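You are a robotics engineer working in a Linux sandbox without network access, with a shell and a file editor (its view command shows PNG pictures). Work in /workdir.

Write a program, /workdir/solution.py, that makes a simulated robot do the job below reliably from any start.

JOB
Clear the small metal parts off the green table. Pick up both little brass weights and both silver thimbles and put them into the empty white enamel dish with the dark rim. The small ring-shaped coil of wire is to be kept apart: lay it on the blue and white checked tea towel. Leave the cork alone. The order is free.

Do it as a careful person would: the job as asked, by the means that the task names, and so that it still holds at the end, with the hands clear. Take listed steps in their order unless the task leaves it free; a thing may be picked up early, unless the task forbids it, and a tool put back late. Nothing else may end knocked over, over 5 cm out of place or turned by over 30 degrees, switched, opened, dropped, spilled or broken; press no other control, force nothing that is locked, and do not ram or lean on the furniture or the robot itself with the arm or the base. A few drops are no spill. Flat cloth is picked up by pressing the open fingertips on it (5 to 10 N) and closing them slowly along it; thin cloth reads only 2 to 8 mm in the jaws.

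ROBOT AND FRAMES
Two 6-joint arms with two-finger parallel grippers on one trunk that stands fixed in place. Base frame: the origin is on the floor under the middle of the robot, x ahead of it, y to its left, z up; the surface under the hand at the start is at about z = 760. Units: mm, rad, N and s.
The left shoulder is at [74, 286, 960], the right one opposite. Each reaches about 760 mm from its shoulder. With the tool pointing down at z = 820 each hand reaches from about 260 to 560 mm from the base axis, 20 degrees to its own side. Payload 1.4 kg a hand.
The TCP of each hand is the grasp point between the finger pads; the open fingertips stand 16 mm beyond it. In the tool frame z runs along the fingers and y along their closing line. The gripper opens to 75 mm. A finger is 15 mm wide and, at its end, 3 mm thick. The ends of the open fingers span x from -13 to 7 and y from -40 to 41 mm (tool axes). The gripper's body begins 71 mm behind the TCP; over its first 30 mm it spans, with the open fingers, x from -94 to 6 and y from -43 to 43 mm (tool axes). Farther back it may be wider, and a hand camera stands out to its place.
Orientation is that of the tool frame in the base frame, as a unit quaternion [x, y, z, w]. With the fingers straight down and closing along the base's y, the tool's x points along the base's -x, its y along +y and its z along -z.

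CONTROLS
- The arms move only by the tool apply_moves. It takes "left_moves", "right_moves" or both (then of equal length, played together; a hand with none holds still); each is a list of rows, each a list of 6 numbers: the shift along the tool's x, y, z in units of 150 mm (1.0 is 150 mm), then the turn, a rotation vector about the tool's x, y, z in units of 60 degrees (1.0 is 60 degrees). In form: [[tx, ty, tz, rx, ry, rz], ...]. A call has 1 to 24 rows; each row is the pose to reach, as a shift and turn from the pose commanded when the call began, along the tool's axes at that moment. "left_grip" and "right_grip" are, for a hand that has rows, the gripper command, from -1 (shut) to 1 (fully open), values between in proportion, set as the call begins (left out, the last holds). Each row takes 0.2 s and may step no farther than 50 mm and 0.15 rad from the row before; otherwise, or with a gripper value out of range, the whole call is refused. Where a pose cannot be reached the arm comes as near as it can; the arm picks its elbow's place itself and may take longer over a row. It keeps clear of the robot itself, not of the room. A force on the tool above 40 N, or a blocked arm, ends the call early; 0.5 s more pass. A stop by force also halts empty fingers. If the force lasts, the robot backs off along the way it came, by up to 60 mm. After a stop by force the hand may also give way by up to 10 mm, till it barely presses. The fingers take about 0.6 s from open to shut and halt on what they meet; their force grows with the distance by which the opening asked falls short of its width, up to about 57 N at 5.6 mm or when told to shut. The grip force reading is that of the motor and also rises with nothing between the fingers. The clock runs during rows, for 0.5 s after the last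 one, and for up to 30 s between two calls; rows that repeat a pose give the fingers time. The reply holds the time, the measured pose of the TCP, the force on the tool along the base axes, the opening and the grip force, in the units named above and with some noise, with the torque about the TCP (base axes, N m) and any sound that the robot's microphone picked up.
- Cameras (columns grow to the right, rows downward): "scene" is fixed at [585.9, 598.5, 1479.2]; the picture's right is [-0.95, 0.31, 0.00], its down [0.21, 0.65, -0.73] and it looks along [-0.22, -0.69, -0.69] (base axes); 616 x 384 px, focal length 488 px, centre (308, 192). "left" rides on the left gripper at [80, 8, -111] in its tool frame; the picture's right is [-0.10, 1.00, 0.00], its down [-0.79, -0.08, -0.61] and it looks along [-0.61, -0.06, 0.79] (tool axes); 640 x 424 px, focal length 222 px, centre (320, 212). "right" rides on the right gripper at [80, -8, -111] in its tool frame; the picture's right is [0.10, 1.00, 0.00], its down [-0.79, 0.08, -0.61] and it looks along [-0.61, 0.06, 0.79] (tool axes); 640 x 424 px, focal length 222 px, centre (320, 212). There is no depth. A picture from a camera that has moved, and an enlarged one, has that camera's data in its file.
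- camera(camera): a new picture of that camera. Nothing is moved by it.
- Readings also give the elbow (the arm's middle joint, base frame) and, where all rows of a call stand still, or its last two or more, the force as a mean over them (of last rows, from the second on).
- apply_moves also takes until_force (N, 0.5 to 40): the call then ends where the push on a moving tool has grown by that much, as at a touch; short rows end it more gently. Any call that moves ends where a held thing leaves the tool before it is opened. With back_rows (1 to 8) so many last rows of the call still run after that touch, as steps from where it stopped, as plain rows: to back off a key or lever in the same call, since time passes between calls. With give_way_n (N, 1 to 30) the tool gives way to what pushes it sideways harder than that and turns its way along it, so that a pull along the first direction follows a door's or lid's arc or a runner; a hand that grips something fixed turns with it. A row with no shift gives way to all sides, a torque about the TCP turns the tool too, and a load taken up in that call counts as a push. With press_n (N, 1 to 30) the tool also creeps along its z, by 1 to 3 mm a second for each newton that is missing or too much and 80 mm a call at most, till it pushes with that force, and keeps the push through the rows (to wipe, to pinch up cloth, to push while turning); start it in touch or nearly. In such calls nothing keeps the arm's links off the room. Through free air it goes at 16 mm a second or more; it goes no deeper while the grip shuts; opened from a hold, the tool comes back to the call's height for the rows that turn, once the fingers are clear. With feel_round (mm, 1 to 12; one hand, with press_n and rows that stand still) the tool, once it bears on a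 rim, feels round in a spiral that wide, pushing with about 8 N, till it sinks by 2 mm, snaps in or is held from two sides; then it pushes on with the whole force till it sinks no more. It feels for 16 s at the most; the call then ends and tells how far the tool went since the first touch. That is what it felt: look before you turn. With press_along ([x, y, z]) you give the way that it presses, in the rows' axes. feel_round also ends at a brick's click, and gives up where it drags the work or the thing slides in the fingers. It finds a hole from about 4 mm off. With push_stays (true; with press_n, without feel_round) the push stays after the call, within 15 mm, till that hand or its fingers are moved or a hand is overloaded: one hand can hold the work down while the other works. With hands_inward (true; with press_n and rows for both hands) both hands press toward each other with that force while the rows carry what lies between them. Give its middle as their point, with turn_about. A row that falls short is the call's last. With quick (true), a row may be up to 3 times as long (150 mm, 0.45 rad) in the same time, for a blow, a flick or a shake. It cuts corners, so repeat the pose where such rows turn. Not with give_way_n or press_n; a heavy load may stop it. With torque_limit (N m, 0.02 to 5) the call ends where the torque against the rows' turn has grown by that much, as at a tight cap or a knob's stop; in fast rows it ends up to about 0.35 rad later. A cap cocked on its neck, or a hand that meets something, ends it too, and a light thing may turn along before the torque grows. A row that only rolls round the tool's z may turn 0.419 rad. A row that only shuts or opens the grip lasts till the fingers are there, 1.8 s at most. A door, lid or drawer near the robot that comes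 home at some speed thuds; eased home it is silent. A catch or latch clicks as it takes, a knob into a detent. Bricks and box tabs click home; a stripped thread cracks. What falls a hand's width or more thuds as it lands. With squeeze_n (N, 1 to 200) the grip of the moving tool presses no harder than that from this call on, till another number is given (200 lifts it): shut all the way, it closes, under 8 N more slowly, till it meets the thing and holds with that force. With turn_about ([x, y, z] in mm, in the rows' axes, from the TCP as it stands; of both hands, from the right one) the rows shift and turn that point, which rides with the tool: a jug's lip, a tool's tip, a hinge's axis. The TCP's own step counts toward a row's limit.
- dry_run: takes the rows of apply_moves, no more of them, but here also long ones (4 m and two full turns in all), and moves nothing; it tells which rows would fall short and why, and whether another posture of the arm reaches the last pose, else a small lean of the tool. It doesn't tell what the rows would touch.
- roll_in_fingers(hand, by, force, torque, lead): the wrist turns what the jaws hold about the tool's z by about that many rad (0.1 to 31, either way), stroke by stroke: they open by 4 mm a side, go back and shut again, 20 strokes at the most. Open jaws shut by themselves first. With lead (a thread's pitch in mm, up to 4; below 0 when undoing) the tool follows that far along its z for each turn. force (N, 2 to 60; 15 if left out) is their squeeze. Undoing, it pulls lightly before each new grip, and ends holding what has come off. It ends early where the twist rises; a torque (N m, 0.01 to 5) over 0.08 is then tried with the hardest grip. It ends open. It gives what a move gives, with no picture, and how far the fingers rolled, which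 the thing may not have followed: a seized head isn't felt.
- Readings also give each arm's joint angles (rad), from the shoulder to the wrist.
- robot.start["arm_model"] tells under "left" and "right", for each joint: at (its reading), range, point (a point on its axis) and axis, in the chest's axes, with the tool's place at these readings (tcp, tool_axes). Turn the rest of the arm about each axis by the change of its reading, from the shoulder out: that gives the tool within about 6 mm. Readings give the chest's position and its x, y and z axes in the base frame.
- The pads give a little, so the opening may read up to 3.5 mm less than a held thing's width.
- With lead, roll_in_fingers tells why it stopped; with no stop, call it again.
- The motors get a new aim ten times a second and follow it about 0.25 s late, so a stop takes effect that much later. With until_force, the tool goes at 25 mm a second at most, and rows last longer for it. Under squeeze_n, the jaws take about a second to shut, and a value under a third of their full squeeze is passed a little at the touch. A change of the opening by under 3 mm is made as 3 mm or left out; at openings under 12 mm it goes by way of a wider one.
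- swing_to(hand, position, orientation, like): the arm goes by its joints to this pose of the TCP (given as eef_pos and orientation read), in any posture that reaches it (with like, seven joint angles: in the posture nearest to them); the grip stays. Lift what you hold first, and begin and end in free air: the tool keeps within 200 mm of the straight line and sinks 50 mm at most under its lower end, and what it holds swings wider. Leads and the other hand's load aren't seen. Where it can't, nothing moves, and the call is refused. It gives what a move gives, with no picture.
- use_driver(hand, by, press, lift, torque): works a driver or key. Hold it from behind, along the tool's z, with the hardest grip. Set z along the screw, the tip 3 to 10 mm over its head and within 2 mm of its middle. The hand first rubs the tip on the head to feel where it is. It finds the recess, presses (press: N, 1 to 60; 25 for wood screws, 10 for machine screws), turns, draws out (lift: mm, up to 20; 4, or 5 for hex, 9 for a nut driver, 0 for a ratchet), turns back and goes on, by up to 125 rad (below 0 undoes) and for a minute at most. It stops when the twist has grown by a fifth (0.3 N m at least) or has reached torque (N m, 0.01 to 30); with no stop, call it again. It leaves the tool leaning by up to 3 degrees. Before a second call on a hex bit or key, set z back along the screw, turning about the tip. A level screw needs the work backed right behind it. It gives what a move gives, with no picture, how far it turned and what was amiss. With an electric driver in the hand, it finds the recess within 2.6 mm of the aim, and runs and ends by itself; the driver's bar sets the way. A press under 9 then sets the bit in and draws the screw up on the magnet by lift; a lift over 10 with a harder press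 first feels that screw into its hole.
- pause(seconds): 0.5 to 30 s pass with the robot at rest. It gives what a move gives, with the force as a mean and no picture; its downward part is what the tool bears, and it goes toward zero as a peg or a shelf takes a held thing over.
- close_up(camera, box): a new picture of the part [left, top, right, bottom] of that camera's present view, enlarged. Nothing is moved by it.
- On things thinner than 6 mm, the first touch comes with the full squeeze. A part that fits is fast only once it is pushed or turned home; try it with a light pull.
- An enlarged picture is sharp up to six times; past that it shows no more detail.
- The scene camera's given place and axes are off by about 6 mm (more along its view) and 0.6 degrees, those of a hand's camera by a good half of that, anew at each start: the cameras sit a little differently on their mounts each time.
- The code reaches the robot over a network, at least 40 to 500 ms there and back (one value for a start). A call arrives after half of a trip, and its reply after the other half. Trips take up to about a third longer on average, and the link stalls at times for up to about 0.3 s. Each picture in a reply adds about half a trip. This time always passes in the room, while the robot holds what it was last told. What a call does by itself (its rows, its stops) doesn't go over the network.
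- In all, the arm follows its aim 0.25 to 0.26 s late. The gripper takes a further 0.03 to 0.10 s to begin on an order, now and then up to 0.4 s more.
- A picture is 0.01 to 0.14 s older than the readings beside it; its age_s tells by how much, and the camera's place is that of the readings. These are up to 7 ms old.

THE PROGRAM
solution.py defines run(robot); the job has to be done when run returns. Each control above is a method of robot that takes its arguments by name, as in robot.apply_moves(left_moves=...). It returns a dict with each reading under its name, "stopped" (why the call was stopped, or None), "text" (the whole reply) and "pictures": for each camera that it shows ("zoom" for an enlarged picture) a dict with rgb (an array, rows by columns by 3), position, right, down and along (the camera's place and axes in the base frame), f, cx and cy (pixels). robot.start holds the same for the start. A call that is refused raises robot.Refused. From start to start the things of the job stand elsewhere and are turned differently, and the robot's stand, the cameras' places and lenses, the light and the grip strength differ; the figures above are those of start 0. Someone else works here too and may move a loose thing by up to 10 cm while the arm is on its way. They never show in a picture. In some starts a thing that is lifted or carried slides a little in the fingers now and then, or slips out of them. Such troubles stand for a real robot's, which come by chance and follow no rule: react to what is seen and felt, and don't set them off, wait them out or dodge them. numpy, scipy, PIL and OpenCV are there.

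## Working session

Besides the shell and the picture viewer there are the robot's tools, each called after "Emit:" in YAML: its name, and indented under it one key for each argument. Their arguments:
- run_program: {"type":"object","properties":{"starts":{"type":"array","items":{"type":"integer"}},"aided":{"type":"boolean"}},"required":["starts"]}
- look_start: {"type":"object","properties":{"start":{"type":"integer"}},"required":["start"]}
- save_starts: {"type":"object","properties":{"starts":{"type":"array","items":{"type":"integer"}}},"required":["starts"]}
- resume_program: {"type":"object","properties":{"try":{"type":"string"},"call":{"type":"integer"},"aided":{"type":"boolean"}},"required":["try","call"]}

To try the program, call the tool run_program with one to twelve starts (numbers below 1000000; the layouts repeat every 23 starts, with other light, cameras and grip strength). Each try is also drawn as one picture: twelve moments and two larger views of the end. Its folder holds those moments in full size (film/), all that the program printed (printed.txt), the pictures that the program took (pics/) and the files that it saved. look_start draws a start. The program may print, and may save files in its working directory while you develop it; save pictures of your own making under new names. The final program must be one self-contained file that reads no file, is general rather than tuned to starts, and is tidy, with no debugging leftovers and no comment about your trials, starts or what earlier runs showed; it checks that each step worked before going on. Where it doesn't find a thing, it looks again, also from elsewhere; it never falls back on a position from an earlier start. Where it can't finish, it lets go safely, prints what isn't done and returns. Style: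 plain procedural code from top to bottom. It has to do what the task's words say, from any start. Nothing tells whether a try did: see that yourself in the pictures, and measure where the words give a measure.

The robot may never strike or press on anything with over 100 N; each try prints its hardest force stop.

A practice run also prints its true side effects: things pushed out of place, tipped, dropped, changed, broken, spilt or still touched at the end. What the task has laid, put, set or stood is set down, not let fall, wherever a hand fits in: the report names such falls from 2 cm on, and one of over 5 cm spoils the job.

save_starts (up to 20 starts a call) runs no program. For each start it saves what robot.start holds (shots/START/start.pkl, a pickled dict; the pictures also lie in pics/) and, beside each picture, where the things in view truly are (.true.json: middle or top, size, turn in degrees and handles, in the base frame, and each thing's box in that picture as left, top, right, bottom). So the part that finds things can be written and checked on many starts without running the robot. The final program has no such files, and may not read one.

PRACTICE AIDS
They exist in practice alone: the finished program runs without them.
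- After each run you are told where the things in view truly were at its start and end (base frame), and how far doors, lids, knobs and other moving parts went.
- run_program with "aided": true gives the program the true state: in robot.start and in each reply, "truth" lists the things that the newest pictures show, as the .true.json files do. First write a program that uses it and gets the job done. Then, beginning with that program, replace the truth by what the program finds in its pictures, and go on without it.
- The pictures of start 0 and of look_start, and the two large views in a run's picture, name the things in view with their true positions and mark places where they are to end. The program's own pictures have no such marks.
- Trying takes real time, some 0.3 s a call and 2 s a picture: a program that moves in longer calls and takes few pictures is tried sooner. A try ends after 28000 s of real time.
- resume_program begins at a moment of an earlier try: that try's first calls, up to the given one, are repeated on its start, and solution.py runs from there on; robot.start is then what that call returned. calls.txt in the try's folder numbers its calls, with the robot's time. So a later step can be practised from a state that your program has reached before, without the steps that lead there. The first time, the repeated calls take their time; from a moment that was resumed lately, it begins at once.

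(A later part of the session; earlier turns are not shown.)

View /workdir/runs/025_start106/film.png

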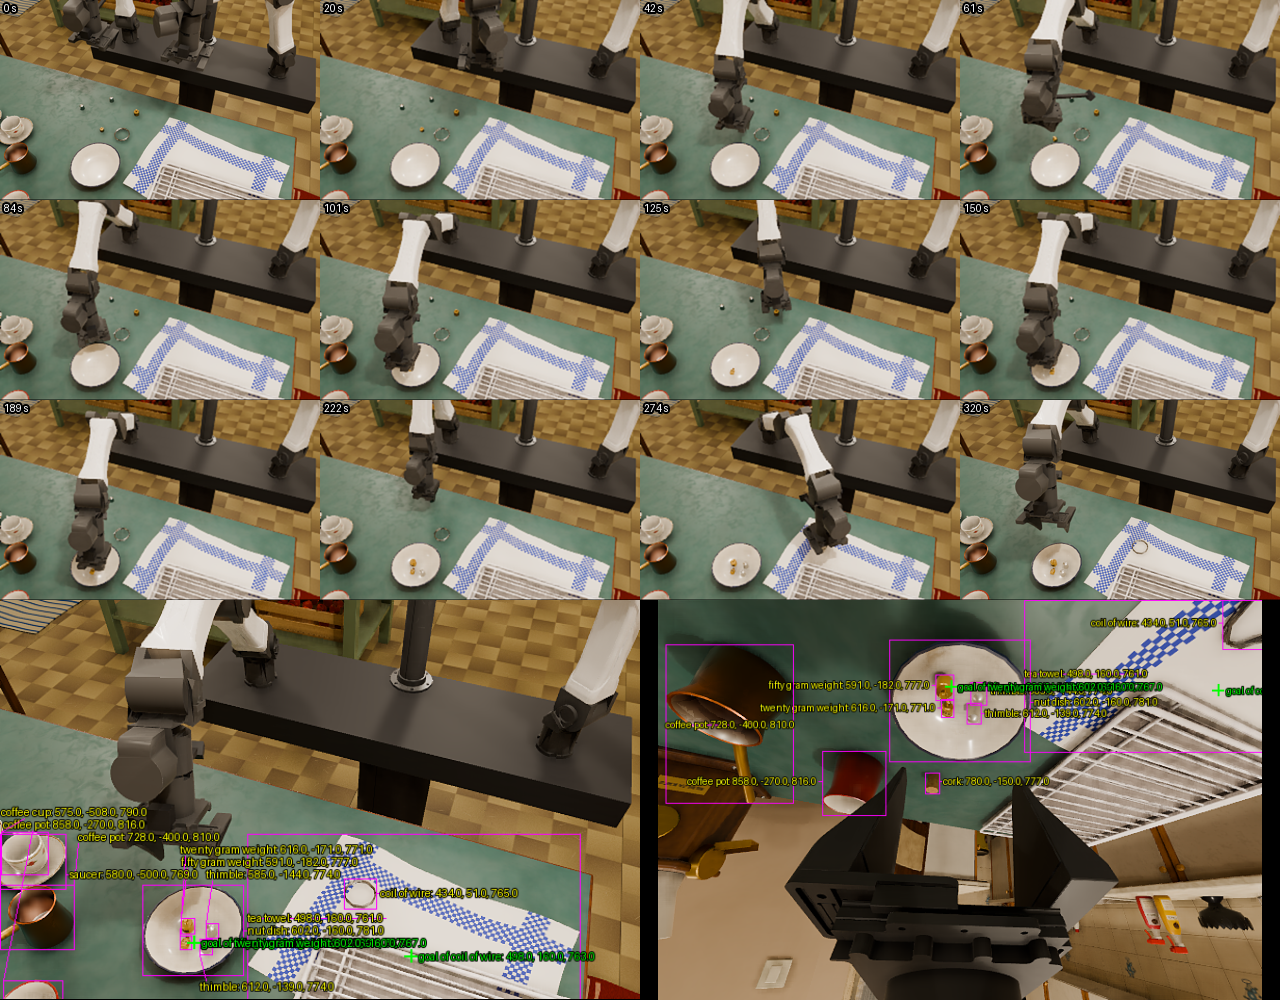

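```bash
cd /workdir && for d in runs/025_*; do echo "$d: $(cat $d/printed.txt | head -5) | $(ls $d/pics | grep -c png) pics"; done; ls runs/025_start106 runs/025_start106/film; head -20 runs/025_start106/calls.txt | cut -c1-200; ls runs/025_start106/pics | grep png | tr '\n' ' '
```

```text
runs/025_start100:  | 57 pics
runs/025_start101:  | 71 pics
runs/025_start102:  | 60 pics
runs/025_start103:  | 57 pics
runs/025_start104:  | 55 pics
runs/025_start105:  | 71 pics
runs/025_start106:  | 60 pics
runs/025_start107:  | 57 pics
runs/025_start108:  | 71 pics
runs/025_start109:  | 57 pics
runs/025_start110:  | 56 pics
runs/025_start111:  | 59 pics
runs/025_start106:
calls.txt
film
film.png
pics
printed.txt
solution.py

runs/025_start106/film:
00_0s.png
01_20s.png
02_42s.png
03_61s.png
04_84s.png
05_101s.png
06_125s.png
07_150s.png
08_189s.png
09_222s.png
10_274s.png
11_320s.png
1 1.9 s swing_to
2 3.4 s apply_moves
3 5.4 s apply_moves
4 5.6 s close_up
5 5.8 s camera
6 6.1 s camera
7 6.5 s close_up
8 11.3 s close_up
9 15.4 s apply_moves
10 15.6 s camera
11 16.0 s close_up
12 20.1 s close_up
13 23.7 s apply_moves
14 23.9 s camera
15 24.3 s close_up
16 26.3 s close_up
17 29.1 s dry_run
18 30.9 s apply_moves
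19 31.1 s camera
20 31.4 s close_up
000_left.png 000_right.png 000_scene.png 005_zoom.png 006_right.png 007_right.png 008_zoom.png 009_zoom.png 012_right.png 013_zoom.png 014_zoom.png 017_right.png 018_zoom.png 019_zoom.png 023_right.png 024_zoom.png 030_zoom.png 040_zoom.png 057_right.png 058_zoom.png 066_zoom.png 079_zoom.png 089_right.png 106_right.png 107_zoom.png 111_zoom.png 117_zoom.png 127_zoom.png 136_right.png 153_right.png 154_zoom.png 159_zoom.png 163_zoom.png 174_zoom.png 183_right.png 200_right.png 201_zoom.png 205_zoom.png 209_zoom.png 219_zoom.png 228_right.png 244_right.png 245_zoom.png 250_right.png 251_zoom.png 256_zoom.png 266_zoom.png 272_right.png 285_zoom.png 289_right.png 290_zoom.png 291_zoom.png 293_right.png 294_zoom.png 295_zoom.png 298_right.png 299_zoom.png 300_zoom.png 303_right.png 304_zoom.png 
```

```bash
cd /workdir && python - <<'EOF'
import cv2, numpy as np
d='runs/025_start106/pics/'
ims=[cv2.resize(cv2.imread(d+n+'_zoom.png'),(480,318)) for n in '079 107 154 201 245 304'.split()]
cv2.imwrite('my/s1.png',np.vstack([np.hstack(ims[:3]),np.hstack(ims[3:])]))
EOF
```

```text
(no output)
```

View /workdir/my/s1.png

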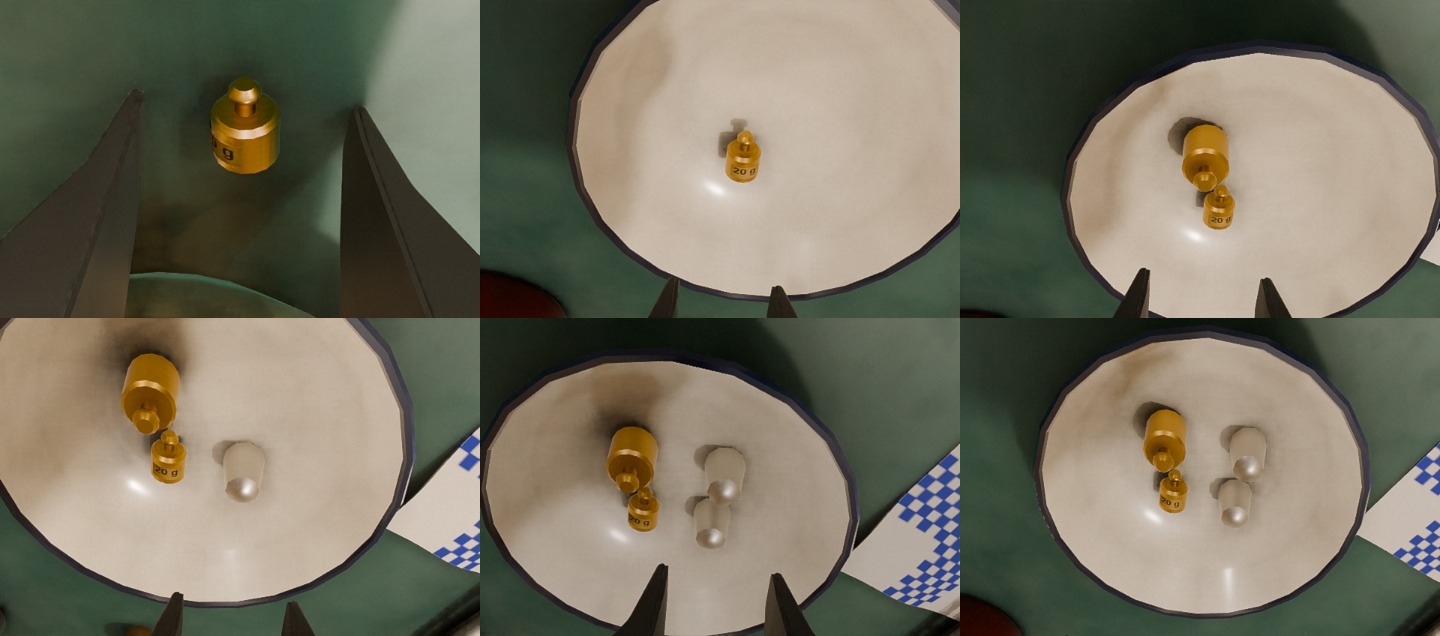

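```bash
cd /workdir && python - <<'EOF'
import cv2, numpy as np
d='runs/025_start106/pics/'
ims=[cv2.resize(cv2.imread(d+n+'.png'),(480,318)) for n in '024_zoom 030_zoom 040_zoom 057_right 058_zoom 066_zoom'.split()]
cv2.imwrite('my/s1.png',np.vstack([np.hstack(ims[:3]),np.hstack(ims[3:])]))
EOF
sed -n 17,72p runs/025_start106/calls.txt | tr '\n' ';'
```

```text
17 29.1 s dry_run;18 30.9 s apply_moves;19 31.1 s camera;20 31.4 s close_up;21 32.5 s dry_run;22 33.8 s apply_moves;23 36.4 s apply_moves;24 36.6 s close_up;25 38.2 s apply_moves;26 39.0 s apply_moves;27 39.9 s apply_moves;28 40.8 s apply_moves;29 41.6 s apply_moves;30 42.5 s apply_moves;31 45.3 s apply_moves;32 46.2 s apply_moves;33 46.3 s close_up;34 49.5 s apply_moves;35 50.7 s apply_moves;36 51.8 s apply_moves;37 51.9 s dry_run;38 53.0 s apply_moves;39 54.9 s apply_moves;40 56.5 s pause;41 56.7 s dry_run;42 57.5 s apply_moves;43 58.4 s apply_moves;44 58.5 s dry_run;45 61.0 s apply_moves;46 61.9 s apply_moves;47 62.0 s camera;48 62.3 s close_up;49 66.5 s dry_run;50 69.7 s apply_moves;51 70.6 s apply_moves;52 71.4 s apply_moves;53 73.1 s apply_moves;54 73.2 s close_up;55 75.7 s apply_moves;56 76.6 s apply_moves;57 77.4 s apply_moves;58 78.3 s apply_moves;59 79.1 s apply_moves;60 80.0 s apply_moves;61 80.8 s apply_moves;62 81.7 s apply_moves;63 84.3 s apply_moves;64 85.2 s apply_moves;65 85.3 s close_up;66 88.7 s apply_moves;67 89.9 s apply_moves;68 91.0 s apply_moves;69 91.2 s dry_run;70 92.4 s apply_moves;71 94.3 s apply_moves;72 95.2 s apply_moves;
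```

View /workdir/my/s1.png

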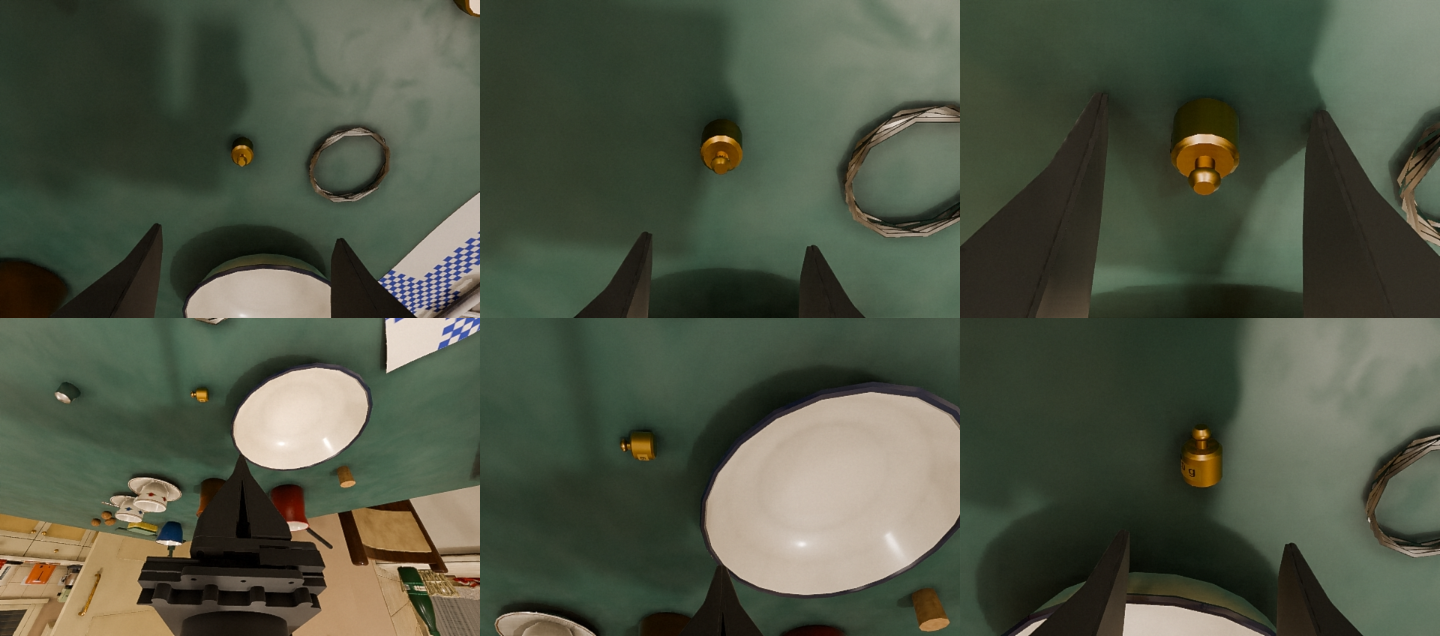

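Emit:
run_program:
  starts: [112,113,114,115,116,117,118,119,120,121,122]

```text
start 112: the program ran to its end; ended at 292 s after 260 calls; force stops 0; side effects: none; picture: runs/026_start112/film.png
truly, at the start (base frame, mm): coil of wire middle [419.0, -59.0, 765.0], turned -180.0 degrees; tea towel middle [549.0, 209.0, 761.0], its own corners [[425.0, 445.0, 761.0], [376.0, 25.0, 761.0], [667.0, -18.0, 767.0], [718.0, 399.0, 761.0]], 100% lying open; thimble middle [350.0, -155.0, 770.0], turned 63.0 degrees; nut dish middle [690.0, -127.0, 781.0], turned 3.0 degrees; thimble middle [546.0, -192.0, 770.0], turned 114.0 degrees; fifty gram weight middle [433.0, -112.0, 773.0], turned 13.0 degrees; twenty gram weight middle [370.0, -56.0, 770.0], turned -21.0 degrees
truly, at the end (base frame, mm): coil of wire middle [495.0, 101.0, 765.0], turned -175.0 degrees; tea towel middle [549.0, 211.0, 761.0], its own corners [[425.0, 445.0, 761.0], [376.0, 36.0, 761.0], [664.0, -19.0, 761.0], [718.0, 399.0, 761.0]], 100% lying open; thimble middle [672.0, -128.0, 774.0], turned 68.0 degrees; nut dish middle [679.0, -124.0, 781.0], turned 11.0 degrees; thimble middle [696.0, -116.0, 774.0], turned 128.0 degrees; fifty gram weight middle [680.0, -157.0, 774.0], turned 104.0 degrees; twenty gram weight middle [674.0, -108.0, 774.0], turned 13.0 degrees; coffee pot middle [778.0, -350.0, 810.0], turned -10.0 degrees; cork middle [830.0, -100.0, 777.0], turned -90.0 degrees; coffee pot middle [908.0, -220.0, 816.0], turned 10.0 degrees; coffee cup middle [625.0, -459.0, 790.0], turned -120.0 degrees; saucer middle [630.0, -450.0, 769.0], turned -103.0 degrees

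start 113: the program ran to its end; ended at 305 s after 255 calls; force stops 0; side effects: none; picture: runs/026_start113/film.png
truly, at the start (base frame, mm): coil of wire middle [421.0, -136.0, 765.0], turned -37.0 degrees; tea towel middle [499.0, 159.0, 761.0], its own corners [[375.0, 395.0, 761.0], [326.0, -25.0, 761.0], [617.0, -68.0, 767.0], [668.0, 349.0, 761.0]], 100% lying open; thimble middle [280.0, -151.0, 770.0], turned 6.0 degrees; nut dish middle [636.0, -206.0, 781.0], turned 91.0 degrees; thimble middle [394.0, -314.0, 770.0], turned 101.0 degrees; fifty gram weight middle [288.0, -93.0, 773.0], turned -58.0 degrees; twenty gram weight middle [366.0, -237.0, 770.0], turned -19.0 degrees; coffee cup middle [575.0, -509.0, 790.0], turned -120.0 degrees; saucer middle [580.0, -500.0, 769.0], turned -103.0 degrees
truly, at the end (base frame, mm): coil of wire middle [423.0, 52.0, 765.0], turned -20.0 degrees; tea towel middle [498.0, 160.0, 761.0], its own corners [[375.0, 395.0, 761.0], [321.0, -19.0, 761.0], [611.0, -68.0, 761.0], [668.0, 349.0, 761.0]], 100% lying open; thimble middle [652.0, -189.0, 774.0], turned -20.0 degrees; nut dish middle [636.0, -210.0, 781.0], turned 90.0 degrees; thimble middle [662.0, -220.0, 774.0], turned 112.0 degrees; fifty gram weight middle [623.0, -194.0, 777.0], turned -100.0 degrees; twenty gram weight middle [628.0, -232.0, 774.0], turned -27.0 degrees; coffee pot middle [728.0, -400.0, 810.0], turned -10.0 degrees; cork middle [780.0, -150.0, 777.0], turned -90.0 degrees; coffee pot middle [858.0, -270.0, 816.0], turned 10.0 degrees; coffee cup middle [575.0, -509.0, 790.0], turned -120.0 degrees; saucer middle [580.0, -500.0, 769.0], turned -103.0 degrees; coffee cup middle [575.0, -649.0, 790.0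], turned -120.0 degrees; saucer middle [580.0, -640.0, 769.0], turned -98.0 degrees

start 114: the program ran to its end; ended at 279 s after 237 calls; force stops 0; side effects: none; picture: runs/026_start114/film.png
truly, at the start (base frame, mm): coil of wire middle [501.0, -86.0, 765.0], turned 9.0 degrees; tea towel middle [499.0, 209.0, 761.0], its own corners [[375.0, 445.0, 761.0], [326.0, 25.0, 761.0], [617.0, -18.0, 767.0], [668.0, 399.0, 761.0]], 100% lying open; thimble middle [359.0, -183.0, 770.0], turned 172.0 degrees; nut dish middle [642.0, -112.0, 781.0], turned 76.0 degrees; thimble middle [439.0, -253.0, 770.0], turned -11.0 degrees; fifty gram weight middle [347.0, -70.0, 773.0], turned -138.0 degrees; twenty gram weight middle [405.0, -141.0, 770.0], turned -85.0 degrees; coffee cup middle [575.0, -459.0, 790.0], turned -120.0 degrees; saucer middle [580.0, -450.0, 769.0], turned -103.0 degrees; coffee pot middle [728.0, -350.0, 810.0], turned -10.0 degrees
truly, at the end (base frame, mm): coil of wire middle [432.0, 103.0, 765.0], turned 42.0 degrees; tea towel middle [498.0, 210.0, 761.0], its own corners [[375.0, 445.0, 761.0], [323.0, 32.0, 761.0], [612.0, -19.0, 761.0], [668.0, 399.0, 761.0]], 100% lying open; thimble middle [639.0, -135.0, 774.0], turned 141.0 degrees; nut dish middle [636.0, -114.0, 781.0], turned 76.0 degrees; thimble middle [670.0, -124.0, 774.0], turned -2.0 degrees; fifty gram weight middle [652.0, -112.0, 777.0], turned -165.0 degrees; twenty gram weight middle [654.0, -86.0, 774.0], turned -84.0 degrees; coffee pot middle [728.0, -350.0, 810.0], turned -10.0 degrees; cork middle [780.0, -100.0, 777.0], turned -90.0 degrees; coffee pot middle [858.0, -220.0, 816.0], turned 10.0 degrees; coffee cup middle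 [575.0, -459.0, 790.0], turned -120.0 degrees; saucer middle [580.0, -450.0, 769.0], turned -103.0 degrees

start 115: the program ran to its end; ended at 303 s after 271 calls; force stops 0; side effects: none; picture: runs/026_start115/film.png
truly, at the start (base frame, mm): coil of wire middle [429.0, -62.0, 765.0], turned 122.0 degrees; tea towel middle [499.0, 209.0, 761.0], its own corners [[375.0, 445.0, 761.0], [326.0, 25.0, 761.0], [617.0, -18.0, 767.0], [668.0, 399.0, 761.0]], 100% lying open; thimble middle [409.0, -267.0, 770.0], turned -179.0 degrees; nut dish middle [610.0, -140.0, 781.0], turned 93.0 degrees; thimble middle [588.0, -246.0, 770.0], turned -88.0 degrees; fifty gram weight middle [382.0, -162.0, 773.0], turned -3.0 degrees; twenty gram weight middle [394.0, -214.0, 770.0], turned -139.0 degrees
truly, at the end (base frame, mm): coil of wire middle [427.0, 103.0, 765.0], turned 45.0 degrees; tea towel middle [499.0, 209.0, 761.0], its own corners [[375.0, 445.0, 761.0], [324.0, 28.0, 761.0], [616.0, -20.0, 761.0], [668.0, 399.0, 761.0]], 100% lying open; thimble middle [517.0, -148.0, 774.0], turned -170.0 degrees; nut dish middle [528.0, -127.0, 781.0], turned 89.0 degrees; thimble middle [548.0, -139.0, 774.0], turned -139.0 degrees; fifty gram weight middle [534.0, -104.0, 777.0], turned 8.0 degrees; twenty gram weight middle [506.0, -114.0, 774.0], turned -132.0 degrees; coffee pot middle [728.0, -350.0, 810.0], turned -10.0 degrees; cork middle [780.0, -100.0, 777.0], turned -90.0 degrees; coffee cup middle [575.0, -459.0, 790.0], turned -120.0 degrees; coffee pot middle [858.0, -220.0, 816.0], turned 10.0 degrees; saucer middle [580.0, -450.0, 769.0], turned -103.0 degrees

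start 116: the program ran to its end; ended at 334 s after 237 calls; force stops 0; side effects: none; picture: runs/026_start116/film.png
truly, at the start (base frame, mm): coil of wire middle [362.0, -89.0, 765.0], turned 80.0 degrees; tea towel middle [449.0, 209.0, 761.0], its own corners [[325.0, 445.0, 761.0], [276.0, 25.0, 761.0], [567.0, -18.0, 767.0], [618.0, 399.0, 761.0]], 100% lying open; thimble middle [270.0, -276.0, 770.0], turned 39.0 degrees; nut dish middle [580.0, -171.0, 781.0], turned -5.0 degrees; thimble middle [388.0, -261.0, 770.0], turned -46.0 degrees; fifty gram weight middle [299.0, -72.0, 773.0], turned -95.0 degrees; twenty gram weight middle [349.0, -212.0, 770.0], turned 134.0 degrees; coffee cup middle [525.0, -459.0, 790.0], turned -120.0 degrees; saucer middle [530.0, -450.0, 769.0], turned -103.0 degrees; coffee pot middle [678.0, -350.0, 810.0], turned -10.0 degrees
truly, at the end (base frame, mm): coil of wire middle [372.0, 100.0, 765.0], turned 97.0 degrees; tea towel middle [449.0, 209.0, 761.0], its own corners [[325.0, 445.0, 761.0], [274.0, 27.0, 761.0], [565.0, -20.0, 761.0], [618.0, 399.0, 761.0]], 100% lying open; thimble middle [564.0, -152.0, 774.0], turned 20.0 degrees; nut dish middle [580.0, -168.0, 781.0], turned -4.0 degrees; thimble middle [588.0, -144.0, 774.0], turned -36.0 degrees; fifty gram weight middle [600.0, -181.0, 777.0], turned -81.0 degrees; twenty gram weight middle [569.0, -189.0, 774.0], turned 130.0 degrees; coffee pot middle [678.0, -350.0, 810.0], turned -10.0 degrees; cork middle [730.0, -100.0, 777.0], turned -90.0 degrees; coffee pot middle [808.0, -220.0, 816.0], turned 10.0 degrees; coffee cup middle [525.0, -459.0, 790.0], turned -120.0 degrees; saucer middle [530.0, -450.0, 769.0],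 turned -103.0 degrees; coffee cup middle [525.0, -599.0, 790.0], turned -120.0 degrees; saucer middle [530.0, -590.0, 769.0], turned -98.0 degrees

start 117: the program ran to its end; ended at 348 s after 239 calls; force stops 0; side effects: none; picture: runs/026_start117/film.png
truly, at the start (base frame, mm): coil of wire middle [420.0, -85.0, 765.0], turned 61.0 degrees; tea towel middle [499.0, 209.0, 761.0], its own corners [[375.0, 445.0, 761.0], [326.0, 25.0, 761.0], [617.0, -18.0, 767.0], [668.0, 399.0, 761.0]], 100% lying open; thimble middle [289.0, -127.0, 770.0], turned -115.0 degrees; nut dish middle [615.0, -170.0, 781.0], turned 151.0 degrees; thimble middle [465.0, -282.0, 770.0], turned -109.0 degrees; fifty gram weight middle [327.0, -83.0, 773.0], turned 126.0 degrees; twenty gram weight middle [431.0, -206.0, 770.0], turned -121.0 degrees
truly, at the end (base frame, mm): coil of wire middle [424.0, 103.0, 765.0], turned 78.0 degrees; tea towel middle [499.0, 210.0, 761.0], its own corners [[375.0, 445.0, 761.0], [324.0, 31.0, 761.0], [615.0, -20.0, 761.0], [668.0, 399.0, 761.0]], 100% lying open; thimble middle [599.0, -155.0, 774.0], turned -135.0 degrees; nut dish middle [613.0, -171.0, 781.0], turned 151.0 degrees; thimble middle [639.0, -183.0, 774.0], turned -101.0 degrees; fifty gram weight middle [609.0, -192.0, 777.0], turned 100.0 degrees; twenty gram weight middle [634.0, -146.0, 774.0], turned -120.0 degrees; coffee pot middle [728.0, -350.0, 810.0], turned -10.0 degrees; cork middle [780.0, -100.0, 777.0], turned -90.0 degrees; coffee cup middle [575.0, -459.0, 790.0], turned -120.0 degrees; coffee pot middle [858.0, -220.0, 816.0], turned 10.0 degrees; saucer middle [580.0, -450.0, 769.0], turned -103.0 degrees; coffee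 cup middle [575.0, -599.0, 790.0], turned -120.0 degrees; saucer middle [580.0, -590.0, 769.0], turned -98.0 degrees

start 118: the program ran to its end; ended at 273 s after 241 calls; force stops 0; side effects: none; picture: runs/026_start118/film.png
truly, at the start (base frame, mm): coil of wire middle [369.0, -116.0, 765.0], turned -119.0 degrees; tea towel middle [499.0, 159.0, 761.0], its own corners [[375.0, 395.0, 761.0], [326.0, -25.0, 761.0], [617.0, -68.0, 767.0], [668.0, 349.0, 761.0]], 100% lying open; thimble middle [420.0, -268.0, 770.0], turned 156.0 degrees; nut dish middle [634.0, -194.0, 781.0], turned 66.0 degrees; thimble middle [494.0, -275.0, 770.0], turned 42.0 degrees; fifty gram weight middle [261.0, -217.0, 773.0], turned -102.0 degrees; twenty gram weight middle [391.0, -357.0, 770.0], turned 4.0 degrees; coffee cup middle [575.0, -509.0, 790.0], turned -120.0 degrees; saucer middle [580.0, -500.0, 769.0], turned -103.0 degrees
truly, at the end (base frame, mm): coil of wire middle [422.0, 49.0, 765.0], turned -108.0 degrees; tea towel middle [499.0, 159.0, 761.0], its own corners [[375.0, 395.0, 761.0], [324.0, -22.0, 761.0], [616.0, -70.0, 761.0], [668.0, 349.0, 761.0]], 100% lying open; thimble middle [652.0, -171.0, 774.0], turned 164.0 degrees; nut dish middle [633.0, -194.0, 781.0], turned 66.0 degrees; thimble middle [656.0, -207.0, 774.0], turned 46.0 degrees; fifty gram weight middle [619.0, -176.0, 777.0], turned -142.0 degrees; twenty gram weight middle [623.0, -214.0, 774.0], turned 23.0 degrees; coffee pot middle [728.0, -400.0, 810.0], turned -10.0 degrees; cork middle [780.0, -150.0, 777.0], turned -90.0 degrees; coffee pot middle [858.0, -270.0, 816.0], turned 10.0 degrees; coffee cup middle [575.0, -509.0, 790.0],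 turned -120.0 degrees; saucer middle [580.0, -500.0, 769.0], turned -103.0 degrees

start 119: the program ran to its end; ended at 348 s after 238 calls; force stops 0; side effects: none; picture: runs/026_start119/film.png
truly, at the start (base frame, mm): coil of wire middle [478.0, -55.0, 765.0], turned -101.0 degrees; tea towel middle [499.0, 209.0, 761.0], its own corners [[375.0, 445.0, 761.0], [326.0, 25.0, 761.0], [617.0, -18.0, 767.0], [668.0, 399.0, 761.0]], 100% lying open; thimble middle [424.0, -261.0, 770.0], turned 44.0 degrees; nut dish middle [616.0, -133.0, 781.0], turned -17.0 degrees; thimble middle [365.0, -186.0, 770.0], turned 16.0 degrees; fifty gram weight middle [360.0, -101.0, 773.0], turned -45.0 degrees; twenty gram weight middle [486.0, -196.0, 770.0], turned 38.0 degrees; coffee cup middle [575.0, -459.0, 790.0], turned -120.0 degrees; saucer middle [580.0, -450.0, 769.0], turned -103.0 degrees; coffee pot middle [728.0, -350.0, 810.0], turned -10.0 degrees
truly, at the end (base frame, mm): coil of wire middle [435.0, 104.0, 765.0], turned -86.0 degrees; tea towel middle [499.0, 210.0, 761.0], its own corners [[375.0, 445.0, 761.0], [323.0, 32.0, 761.0], [613.0, -19.0, 761.0], [668.0, 399.0, 761.0]], 100% lying open; thimble middle [629.0, -109.0, 774.0], turned 53.0 degrees; nut dish middle [614.0, -133.0, 781.0], turned -18.0 degrees; thimble middle [597.0, -119.0, 774.0], turned 12.0 degrees; fifty gram weight middle [610.0, -155.0, 777.0], turned -67.0 degrees; twenty gram weight middle [640.0, -145.0, 774.0], turned 38.0 degrees; coffee pot middle [728.0, -350.0, 810.0], turned -10.0 degrees; cork middle [780.0, -100.0, 777.0], turned -90.0 degrees; coffee pot middle [858.0, -220.0, 816.0], turned 10.0 degrees; coffee cup middle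 [575.0, -459.0, 790.0], turned -120.0 degrees; saucer middle [580.0, -450.0, 769.0], turned -103.0 degrees

start 120: the program ran to its end; ended at 350 s after 230 calls; force stops 0; side effects: none; picture: runs/026_start120/film.png
truly, at the start (base frame, mm): coil of wire middle [389.0, -136.0, 765.0], turned -115.0 degrees; tea towel middle [449.0, 159.0, 761.0], its own corners [[325.0, 395.0, 761.0], [276.0, -25.0, 761.0], [567.0, -68.0, 767.0], [618.0, 349.0, 761.0]], 100% lying open; thimble middle [290.0, -330.0, 770.0], turned 132.0 degrees; nut dish middle [581.0, -184.0, 781.0], turned 17.0 degrees; thimble middle [378.0, -251.0, 770.0], turned 153.0 degrees; fifty gram weight middle [229.0, -35.0, 773.0], turned -90.0 degrees; twenty gram weight middle [359.0, -311.0, 770.0], turned 65.0 degrees; coffee cup middle [525.0, -509.0, 790.0], turned -120.0 degrees; saucer middle [530.0, -500.0, 769.0], turned -103.0 degrees; coffee pot middle [678.0, -400.0, 810.0], turned -10.0 degrees; coffee cup middle [525.0, -649.0, 790.0], turned -120.0 degrees; saucer middle [530.0, -640.0, 769.0], turned -98.0 degrees
truly, at the end (base frame, mm): coil of wire middle [364.0, 46.0, 765.0], turned -92.0 degrees; tea towel middle [448.0, 160.0, 761.0], its own corners [[325.0, 395.0, 761.0], [272.0, -21.0, 761.0], [563.0, -69.0, 761.0], [618.0, 349.0, 761.0]], 100% lying open; thimble middle [565.0, -165.0, 774.0], turned 154.0 degrees; nut dish middle [581.0, -183.0, 781.0], turned 17.0 degrees; thimble middle [602.0, -196.0, 774.0], turned 151.0 degrees; fifty gram weight middle [596.0, -161.0, 777.0], turned -132.0 degrees; twenty gram weight middle [571.0, -203.0, 774.0], turned 74.0 degrees; cork middle [730.0, -150.0, 777.0], turned -90.0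 degrees; coffee pot middle [678.0, -400.0, 810.0], turned -10.0 degrees; coffee pot middle [808.0, -270.0, 816.0], turned 10.0 degrees; coffee cup middle [525.0, -509.0, 790.0], turned -120.0 degrees; saucer middle [530.0, -500.0, 769.0], turned -103.0 degrees

start 121: the program ran to its end; ended at 346 s after 237 calls; force stops 0; side effects: none; picture: runs/026_start121/film.png
truly, at the start (base frame, mm): coil of wire middle [425.0, -70.0, 765.0], turned -9.0 degrees; tea towel middle [499.0, 209.0, 761.0], its own corners [[375.0, 445.0, 761.0], [326.0, 25.0, 761.0], [617.0, -18.0, 767.0], [668.0, 399.0, 761.0]], 100% lying open; thimble middle [345.0, -287.0, 770.0], turned -141.0 degrees; nut dish middle [652.0, -112.0, 781.0], turned 83.0 degrees; thimble middle [580.0, -253.0, 770.0], turned 90.0 degrees; fifty gram weight middle [277.0, -3.0, 773.0], turned 4.0 degrees; twenty gram weight middle [400.0, -270.0, 770.0], turned -153.0 degrees
truly, at the end (base frame, mm): coil of wire middle [424.0, 105.0, 765.0], turned 7.0 degrees; tea towel middle [499.0, 209.0, 761.0], its own corners [[375.0, 445.0, 761.0], [326.0, 25.0, 761.0], [617.0, -20.0, 761.0], [668.0, 399.0, 761.0]], 100% lying open; thimble middle [650.0, -133.0, 774.0], turned -131.0 degrees; nut dish middle [651.0, -113.0, 781.0], turned 82.0 degrees; thimble middle [680.0, -127.0, 774.0], turned 96.0 degrees; fifty gram weight middle [676.0, -90.0, 777.0], turned -37.0 degrees; twenty gram weight middle [665.0, -111.0, 774.0], turned -140.0 degrees; cork middle [780.0, -100.0, 777.0], turned -90.0 degrees; coffee pot middle [728.0, -350.0, 810.0], turned -10.0 degrees; coffee pot middle [858.0, -220.0, 816.0], turned 10.0 degrees; coffee cup middle [575.0, -459.0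, 790.0], turned -120.0 degrees; saucer middle [580.0, -450.0, 769.0], turned -103.0 degrees

start 122: the program ran to its end; ended at 322 s after 237 calls; force stops 0; side effects: none; picture: runs/026_start122/film.png
truly, at the start (base frame, mm): coil of wire middle [468.0, -5.0, 765.0], turned 95.0 degrees; tea towel middle [499.0, 259.0, 761.0], its own corners [[375.0, 495.0, 761.0], [326.0, 75.0, 761.0], [617.0, 32.0, 767.0], [668.0, 449.0, 761.0]], 100% lying open; thimble middle [417.0, -161.0, 770.0], turned 135.0 degrees; nut dish middle [650.0, -124.0, 781.0], turned -7.0 degrees; thimble middle [483.0, -246.0, 770.0], turned -76.0 degrees; fifty gram weight middle [310.0, -155.0, 773.0], turned 6.0 degrees; twenty gram weight middle [284.0, -121.0, 770.0], turned 50.0 degrees; coffee cup middle [575.0, -409.0, 790.0], turned -120.0 degrees; saucer middle [580.0, -400.0, 769.0], turned -103.0 degrees
truly, at the end (base frame, mm): coil of wire middle [424.0, 150.0, 765.0], turned 110.0 degrees; tea towel middle [499.0, 259.0, 761.0], its own corners [[375.0, 495.0, 761.0], [327.0, 77.0, 761.0], [617.0, 30.0, 761.0], [668.0, 449.0, 761.0]], 100% lying open; thimble middle [670.0, -104.0, 774.0], turned 123.0 degrees; nut dish middle [645.0, -128.0, 781.0], turned -11.0 degrees; thimble middle [678.0, -139.0, 774.0], turned -78.0 degrees; fifty gram weight middle [664.0, -122.0, 777.0], turned 52.0 degrees; twenty gram weight middle [645.0, -150.0, 774.0], turned 1.0 degrees; coffee pot middle [728.0, -300.0, 810.0], turned -10.0 degrees; cork middle [780.0, -50.0, 777.0], turned -90.0 degrees; coffee pot middle [858.0, -170.0, 816.0], turned 10.0 degrees; coffee cup middle [575.0, -409.0, 790.0], turned -120.0 degrees; saucer middle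 [580.0, -400.0, 769.0], turned -103.0 degrees; coffee cup middle [575.0, -549.0, 790.0], turned -120.0 degrees; saucer middle [580.0, -540.0, 769.0], turned -98.0 degrees
```

View /workdir/runs/026_start115/film.png

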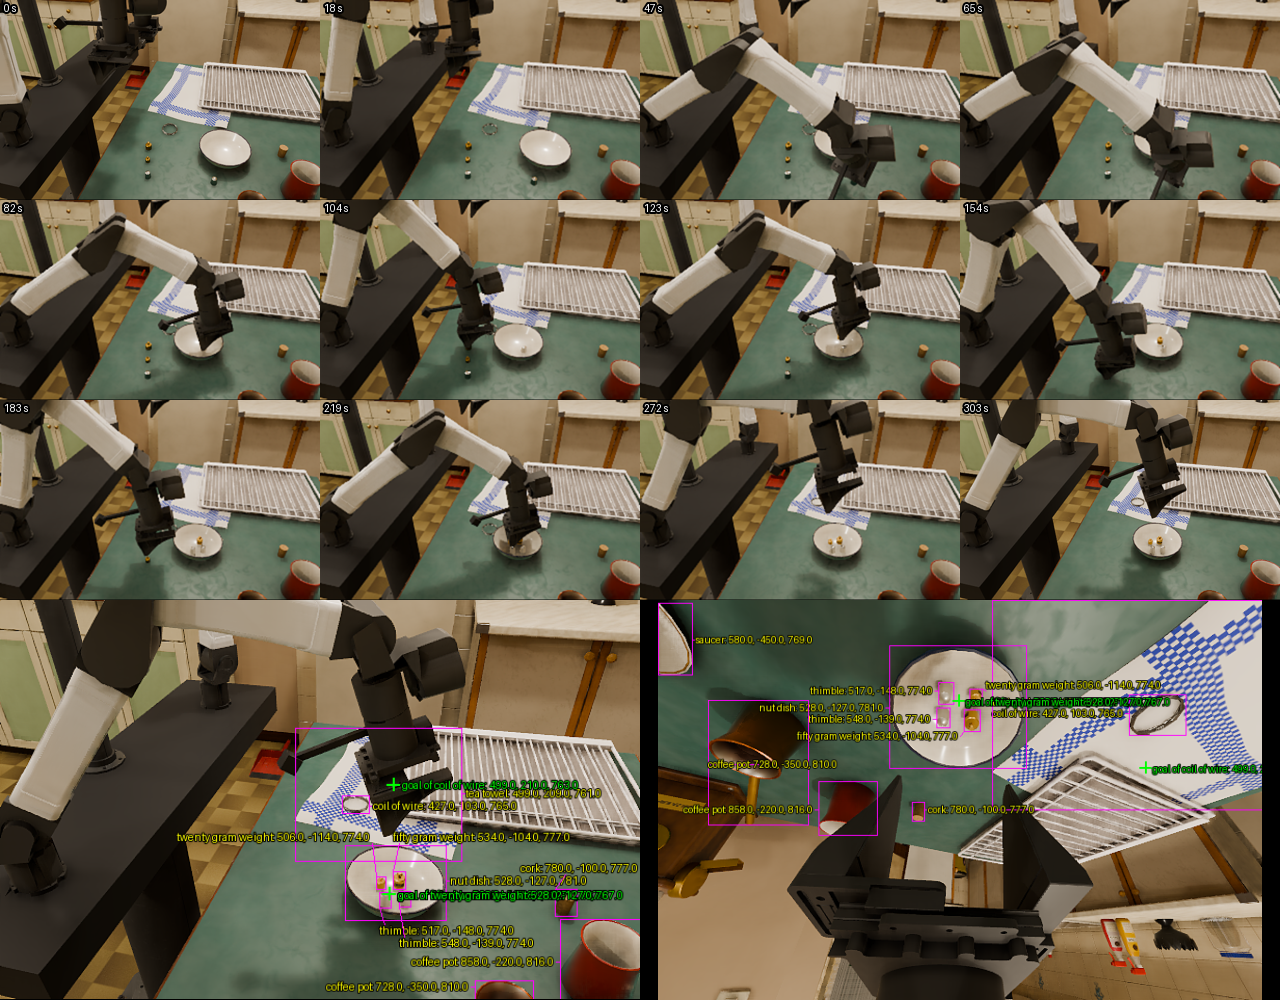

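```bash
cd /workdir && for d in runs/026_*; do echo "$d: $(cat $d/printed.txt | head -5) | $(ls $d/pics | grep -c png) pics, pauses $(grep -c pause $d/calls.txt)"; done; for d in runs/025_*; do echo "$d: pauses $(grep -c pause $d/calls.txt)"; done; ls runs/026_start112/pics | grep png | tr '\n' ' '; echo; ls runs/026_start115/pics | grep png | tr '\n' ' '
```

```text
runs/026_start112:  | 58 pics, pauses 0
runs/026_start113:  | 67 pics, pauses 0
runs/026_start114:  | 57 pics, pauses 0
runs/026_start115:  | 65 pics, pauses 0
runs/026_start116:  | 56 pics, pauses 0
runs/026_start117:  | 57 pics, pauses 0
runs/026_start118:  | 55 pics, pauses 0
runs/026_start119:  | 57 pics, pauses 0
runs/026_start120:  | 57 pics, pauses 0
runs/026_start121:  | 56 pics, pauses 0
runs/026_start122:  | 57 pics, pauses 0
runs/025_start100: pauses 0
runs/025_start101: pauses 0
runs/025_start102: pauses 0
runs/025_start103: pauses 0
runs/025_start104: pauses 0
runs/025_start105: pauses 0
runs/025_start106: pauses 1
runs/025_start107: pauses 0
runs/025_start108: pauses 0
runs/025_start109: pauses 0
runs/025_start110: pauses 0
runs/025_start111: pauses 0
000_left.png 000_right.png 000_scene.png 004_zoom.png 006_right.png 007_right.png 008_zoom.png 009_zoom.png 013_zoom.png 014_right.png 015_zoom.png 016_zoom.png 019_right.png 020_zoom.png 021_zoom.png 026_right.png 027_zoom.png 033_zoom.png 043_zoom.png 056_zoom.png 067_right.png 084_right.png 085_zoom.png 091_zoom.png 096_zoom.png 107_zoom.png 117_right.png 132_right.png 133_zoom.png 137_zoom.png 143_zoom.png 153_zoom.png 162_right.png 179_right.png 180_zoom.png 184_zoom.png 188_zoom.png 199_zoom.png 210_zoom.png 219_right.png 235_right.png 236_zoom.png 240_zoom.png 245_zoom.png 256_zoom.png 262_right.png 274_zoom.png 277_right.png 278_zoom.png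 279_zoom.png 282_right.png 283_zoom.png 284_zoom.png 286_right.png 287_zoom.png 288_zoom.png 292_right.png 293_zoom.png 
000_left.png 000_right.png 000_scene.png 006_zoom.png 007_right.png 008_right.png 009_zoom.png 010_zoom.png 015_zoom.png 016_right.png 017_zoom.png 018_zoom.png 021_right.png 022_zoom.png 023_zoom.png 027_right.png 028_zoom.png 033_zoom.png 044_zoom.png 057_zoom.png 067_right.png 070_right.png 075_right.png 093_right.png 094_zoom.png 097_right.png 098_zoom.png 104_zoom.png 115_zoom.png 124_right.png 140_right.png 141_zoom.png 144_right.png 145_zoom.png 151_zoom.png 161_zoom.png 170_right.png 186_right.png 187_zoom.png 191_right.png 192_zoom.png 198_zoom.png 207_zoom.png 216_right.png 219_right.png 224_right.png 239_right.png 240_zoom.png 243_right.png 244_zoom.png 251_zoom.png 261_zoom.png 269_right.png 285_zoom.png 290_right.png 291_zoom.png 292_zoom.png 296_right.png 297_zoom.png 298_zoom.png 300_right.png 301_zoom.png 302_zoom.png 306_right.png 307_zoom.png 
```

```bash
cd /workdir && python - <<'EOF'
import cv2, numpy as np
def row(d, ns): return np.hstack([cv2.putText(cv2.resize(cv2.imread(d+n+'.png'),(400,265)),n,(5,18),0,0.6,(0,255,255),2) for n in ns.split()])
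a='runs/026_start115/pics/'; b='runs/026_start112/pics/'
cv2.imwrite('my/s1.png',np.vstack([row(a,'021_right 027_right 033_zoom 044_zoom'),row(a,'057_zoom 067_right 070_right 075_right'),
  row(b,'085_zoom 107_zoom 117_right 133_zoom'),row(b,'180_zoom 219_right 236_zoom 293_zoom')]))
EOF
```

```text
(no output)
```

View /workdir/my/s1.png

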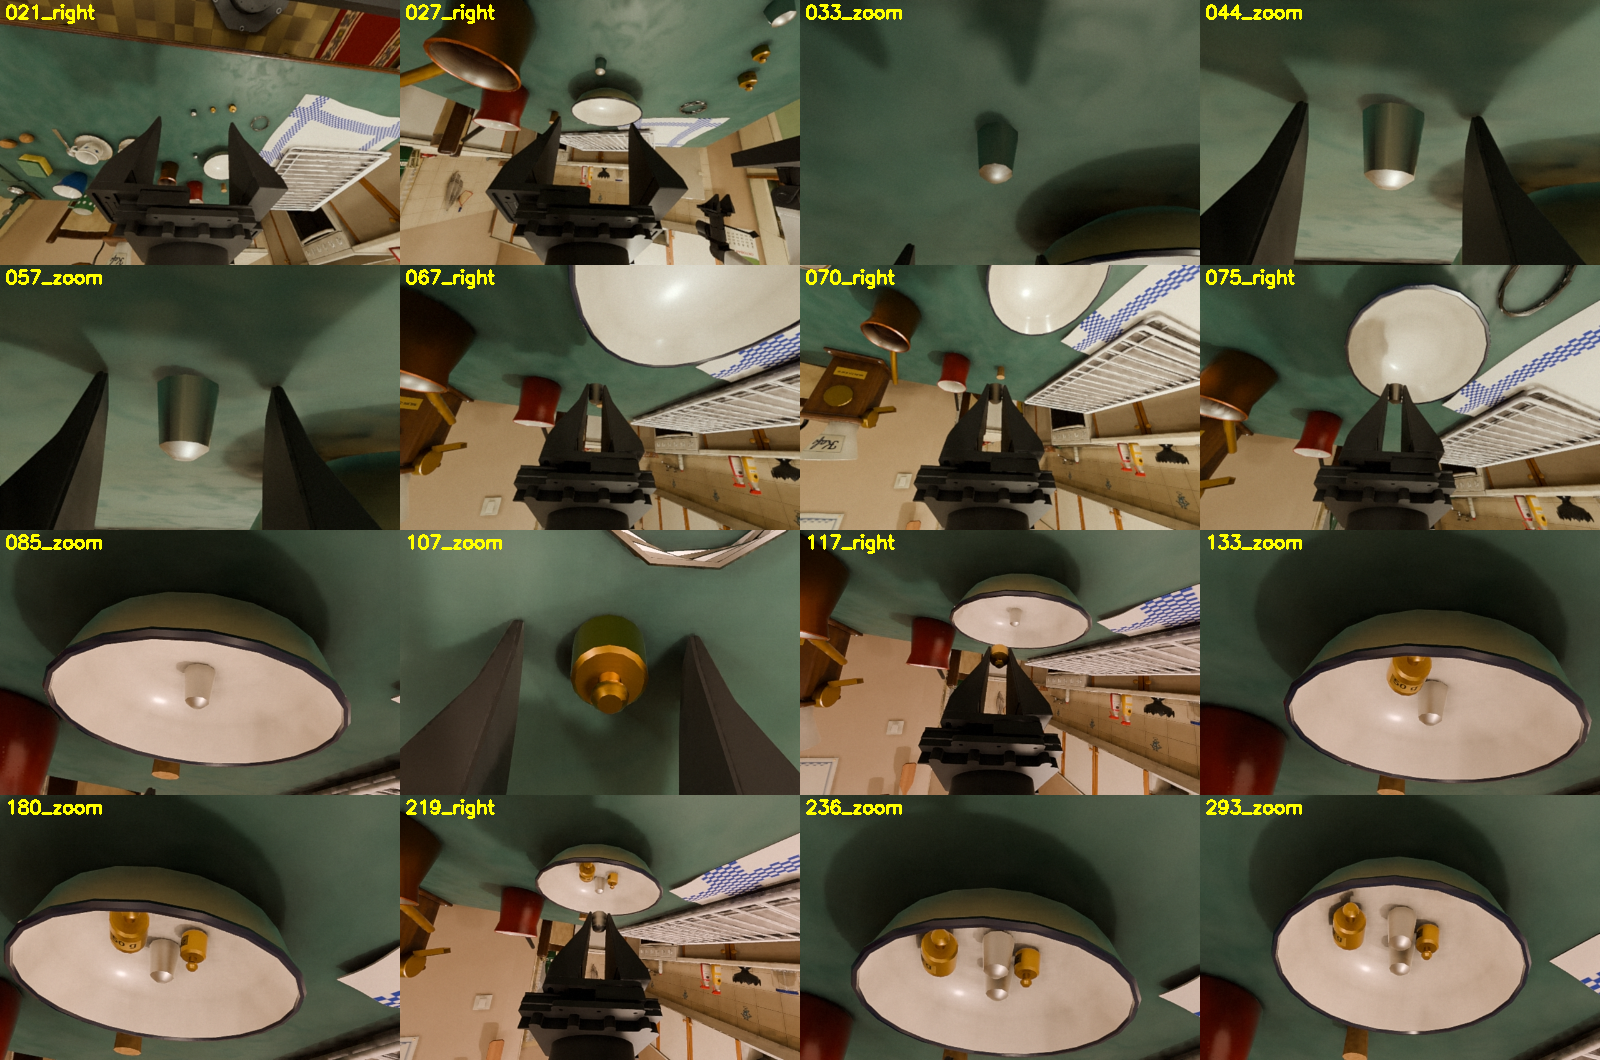

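```bash
cd /workdir && for s in 025_start101 025_start105 025_start108 026_start113; do echo $s; ls runs/$s/pics | grep png | sed 's/.png//; s/_zoom/z/; s/_right/R/' | tr '\n' ' '; echo; done
```

```text
025_start101
000_left 000R 000_scene 005z 006R 007R 008z 009z 014z 015R 016z 017z 020R 021z 022z 027R 028z 034z 046z 058z 068R 085R 086z 089z 094z 106z 115R 132R 133z 137z 142z 145z 151z 161z 170R 187R 188z 191R 192z 199z 210z 216R 229z 232R 233z 234z 238R 239z 240z 242R 243z 244z 248R 249z 252z 256z 267z 276R 291R 292z 295R 296z 297z 299R 300z 302z 304R 305z 306z 309R 310z 
025_start105
000_left 000R 000_scene 004z 005R 007R 008z 009z 013z 014R 015z 016z 019R 020z 021z 027z 031z 042z 052R 068R 069z 073z 078z 089z 098z 102z 114z 123R 140R 141z 145z 149z 159z 168R 184R 185z 188R 189z 195z 205z 211R 225z 229R 230z 231z 234R 235z 236z 238R 239z 240z 244R 245z 249R 250z 255z 265z 274R 289R 290z 293R 294z 295z 298R 299z 300z 302R 303z 304z 308R 309z 
025_start108
000_left 000R 000_scene 005z 006R 007R 008z 009z 013z 014R 015z 016z 019R 020z 022z 026R 027z 033z 045z 058z 068R 085R 086z 091z 096z 100z 106z 117z 127R 143R 144z 148z 157z 168z 177R 193R 194z 199R 200z 205z 215z 222R 235z 239R 240z 241z 245R 246z 247z 249R 250z 251z 255R 256z 260z 264z 274z 284R 299R 300z 303R 304z 305z 309R 310z 311z 313R 314z 315z 317R 318z 
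026_start113
000_left 000R 000_scene 005z 006R 007R 008z 009z 012R 013z 014z 017R 018z 019z 023z 027z 038z 048R 063R 064z 069z 074z 078z 083z 095z 105R 121R 122z 127z 131z 141z 150R 167R 168z 172z 177z 187z 194R 207z 212R 213z 214z 216R 217z 218z 221R 222z 223z 225R 226z 230z 235z 245z 254R 269R 270z 273R 274z 275z 278R 279z 280z 283R 284z 285z 287R 288z 
```

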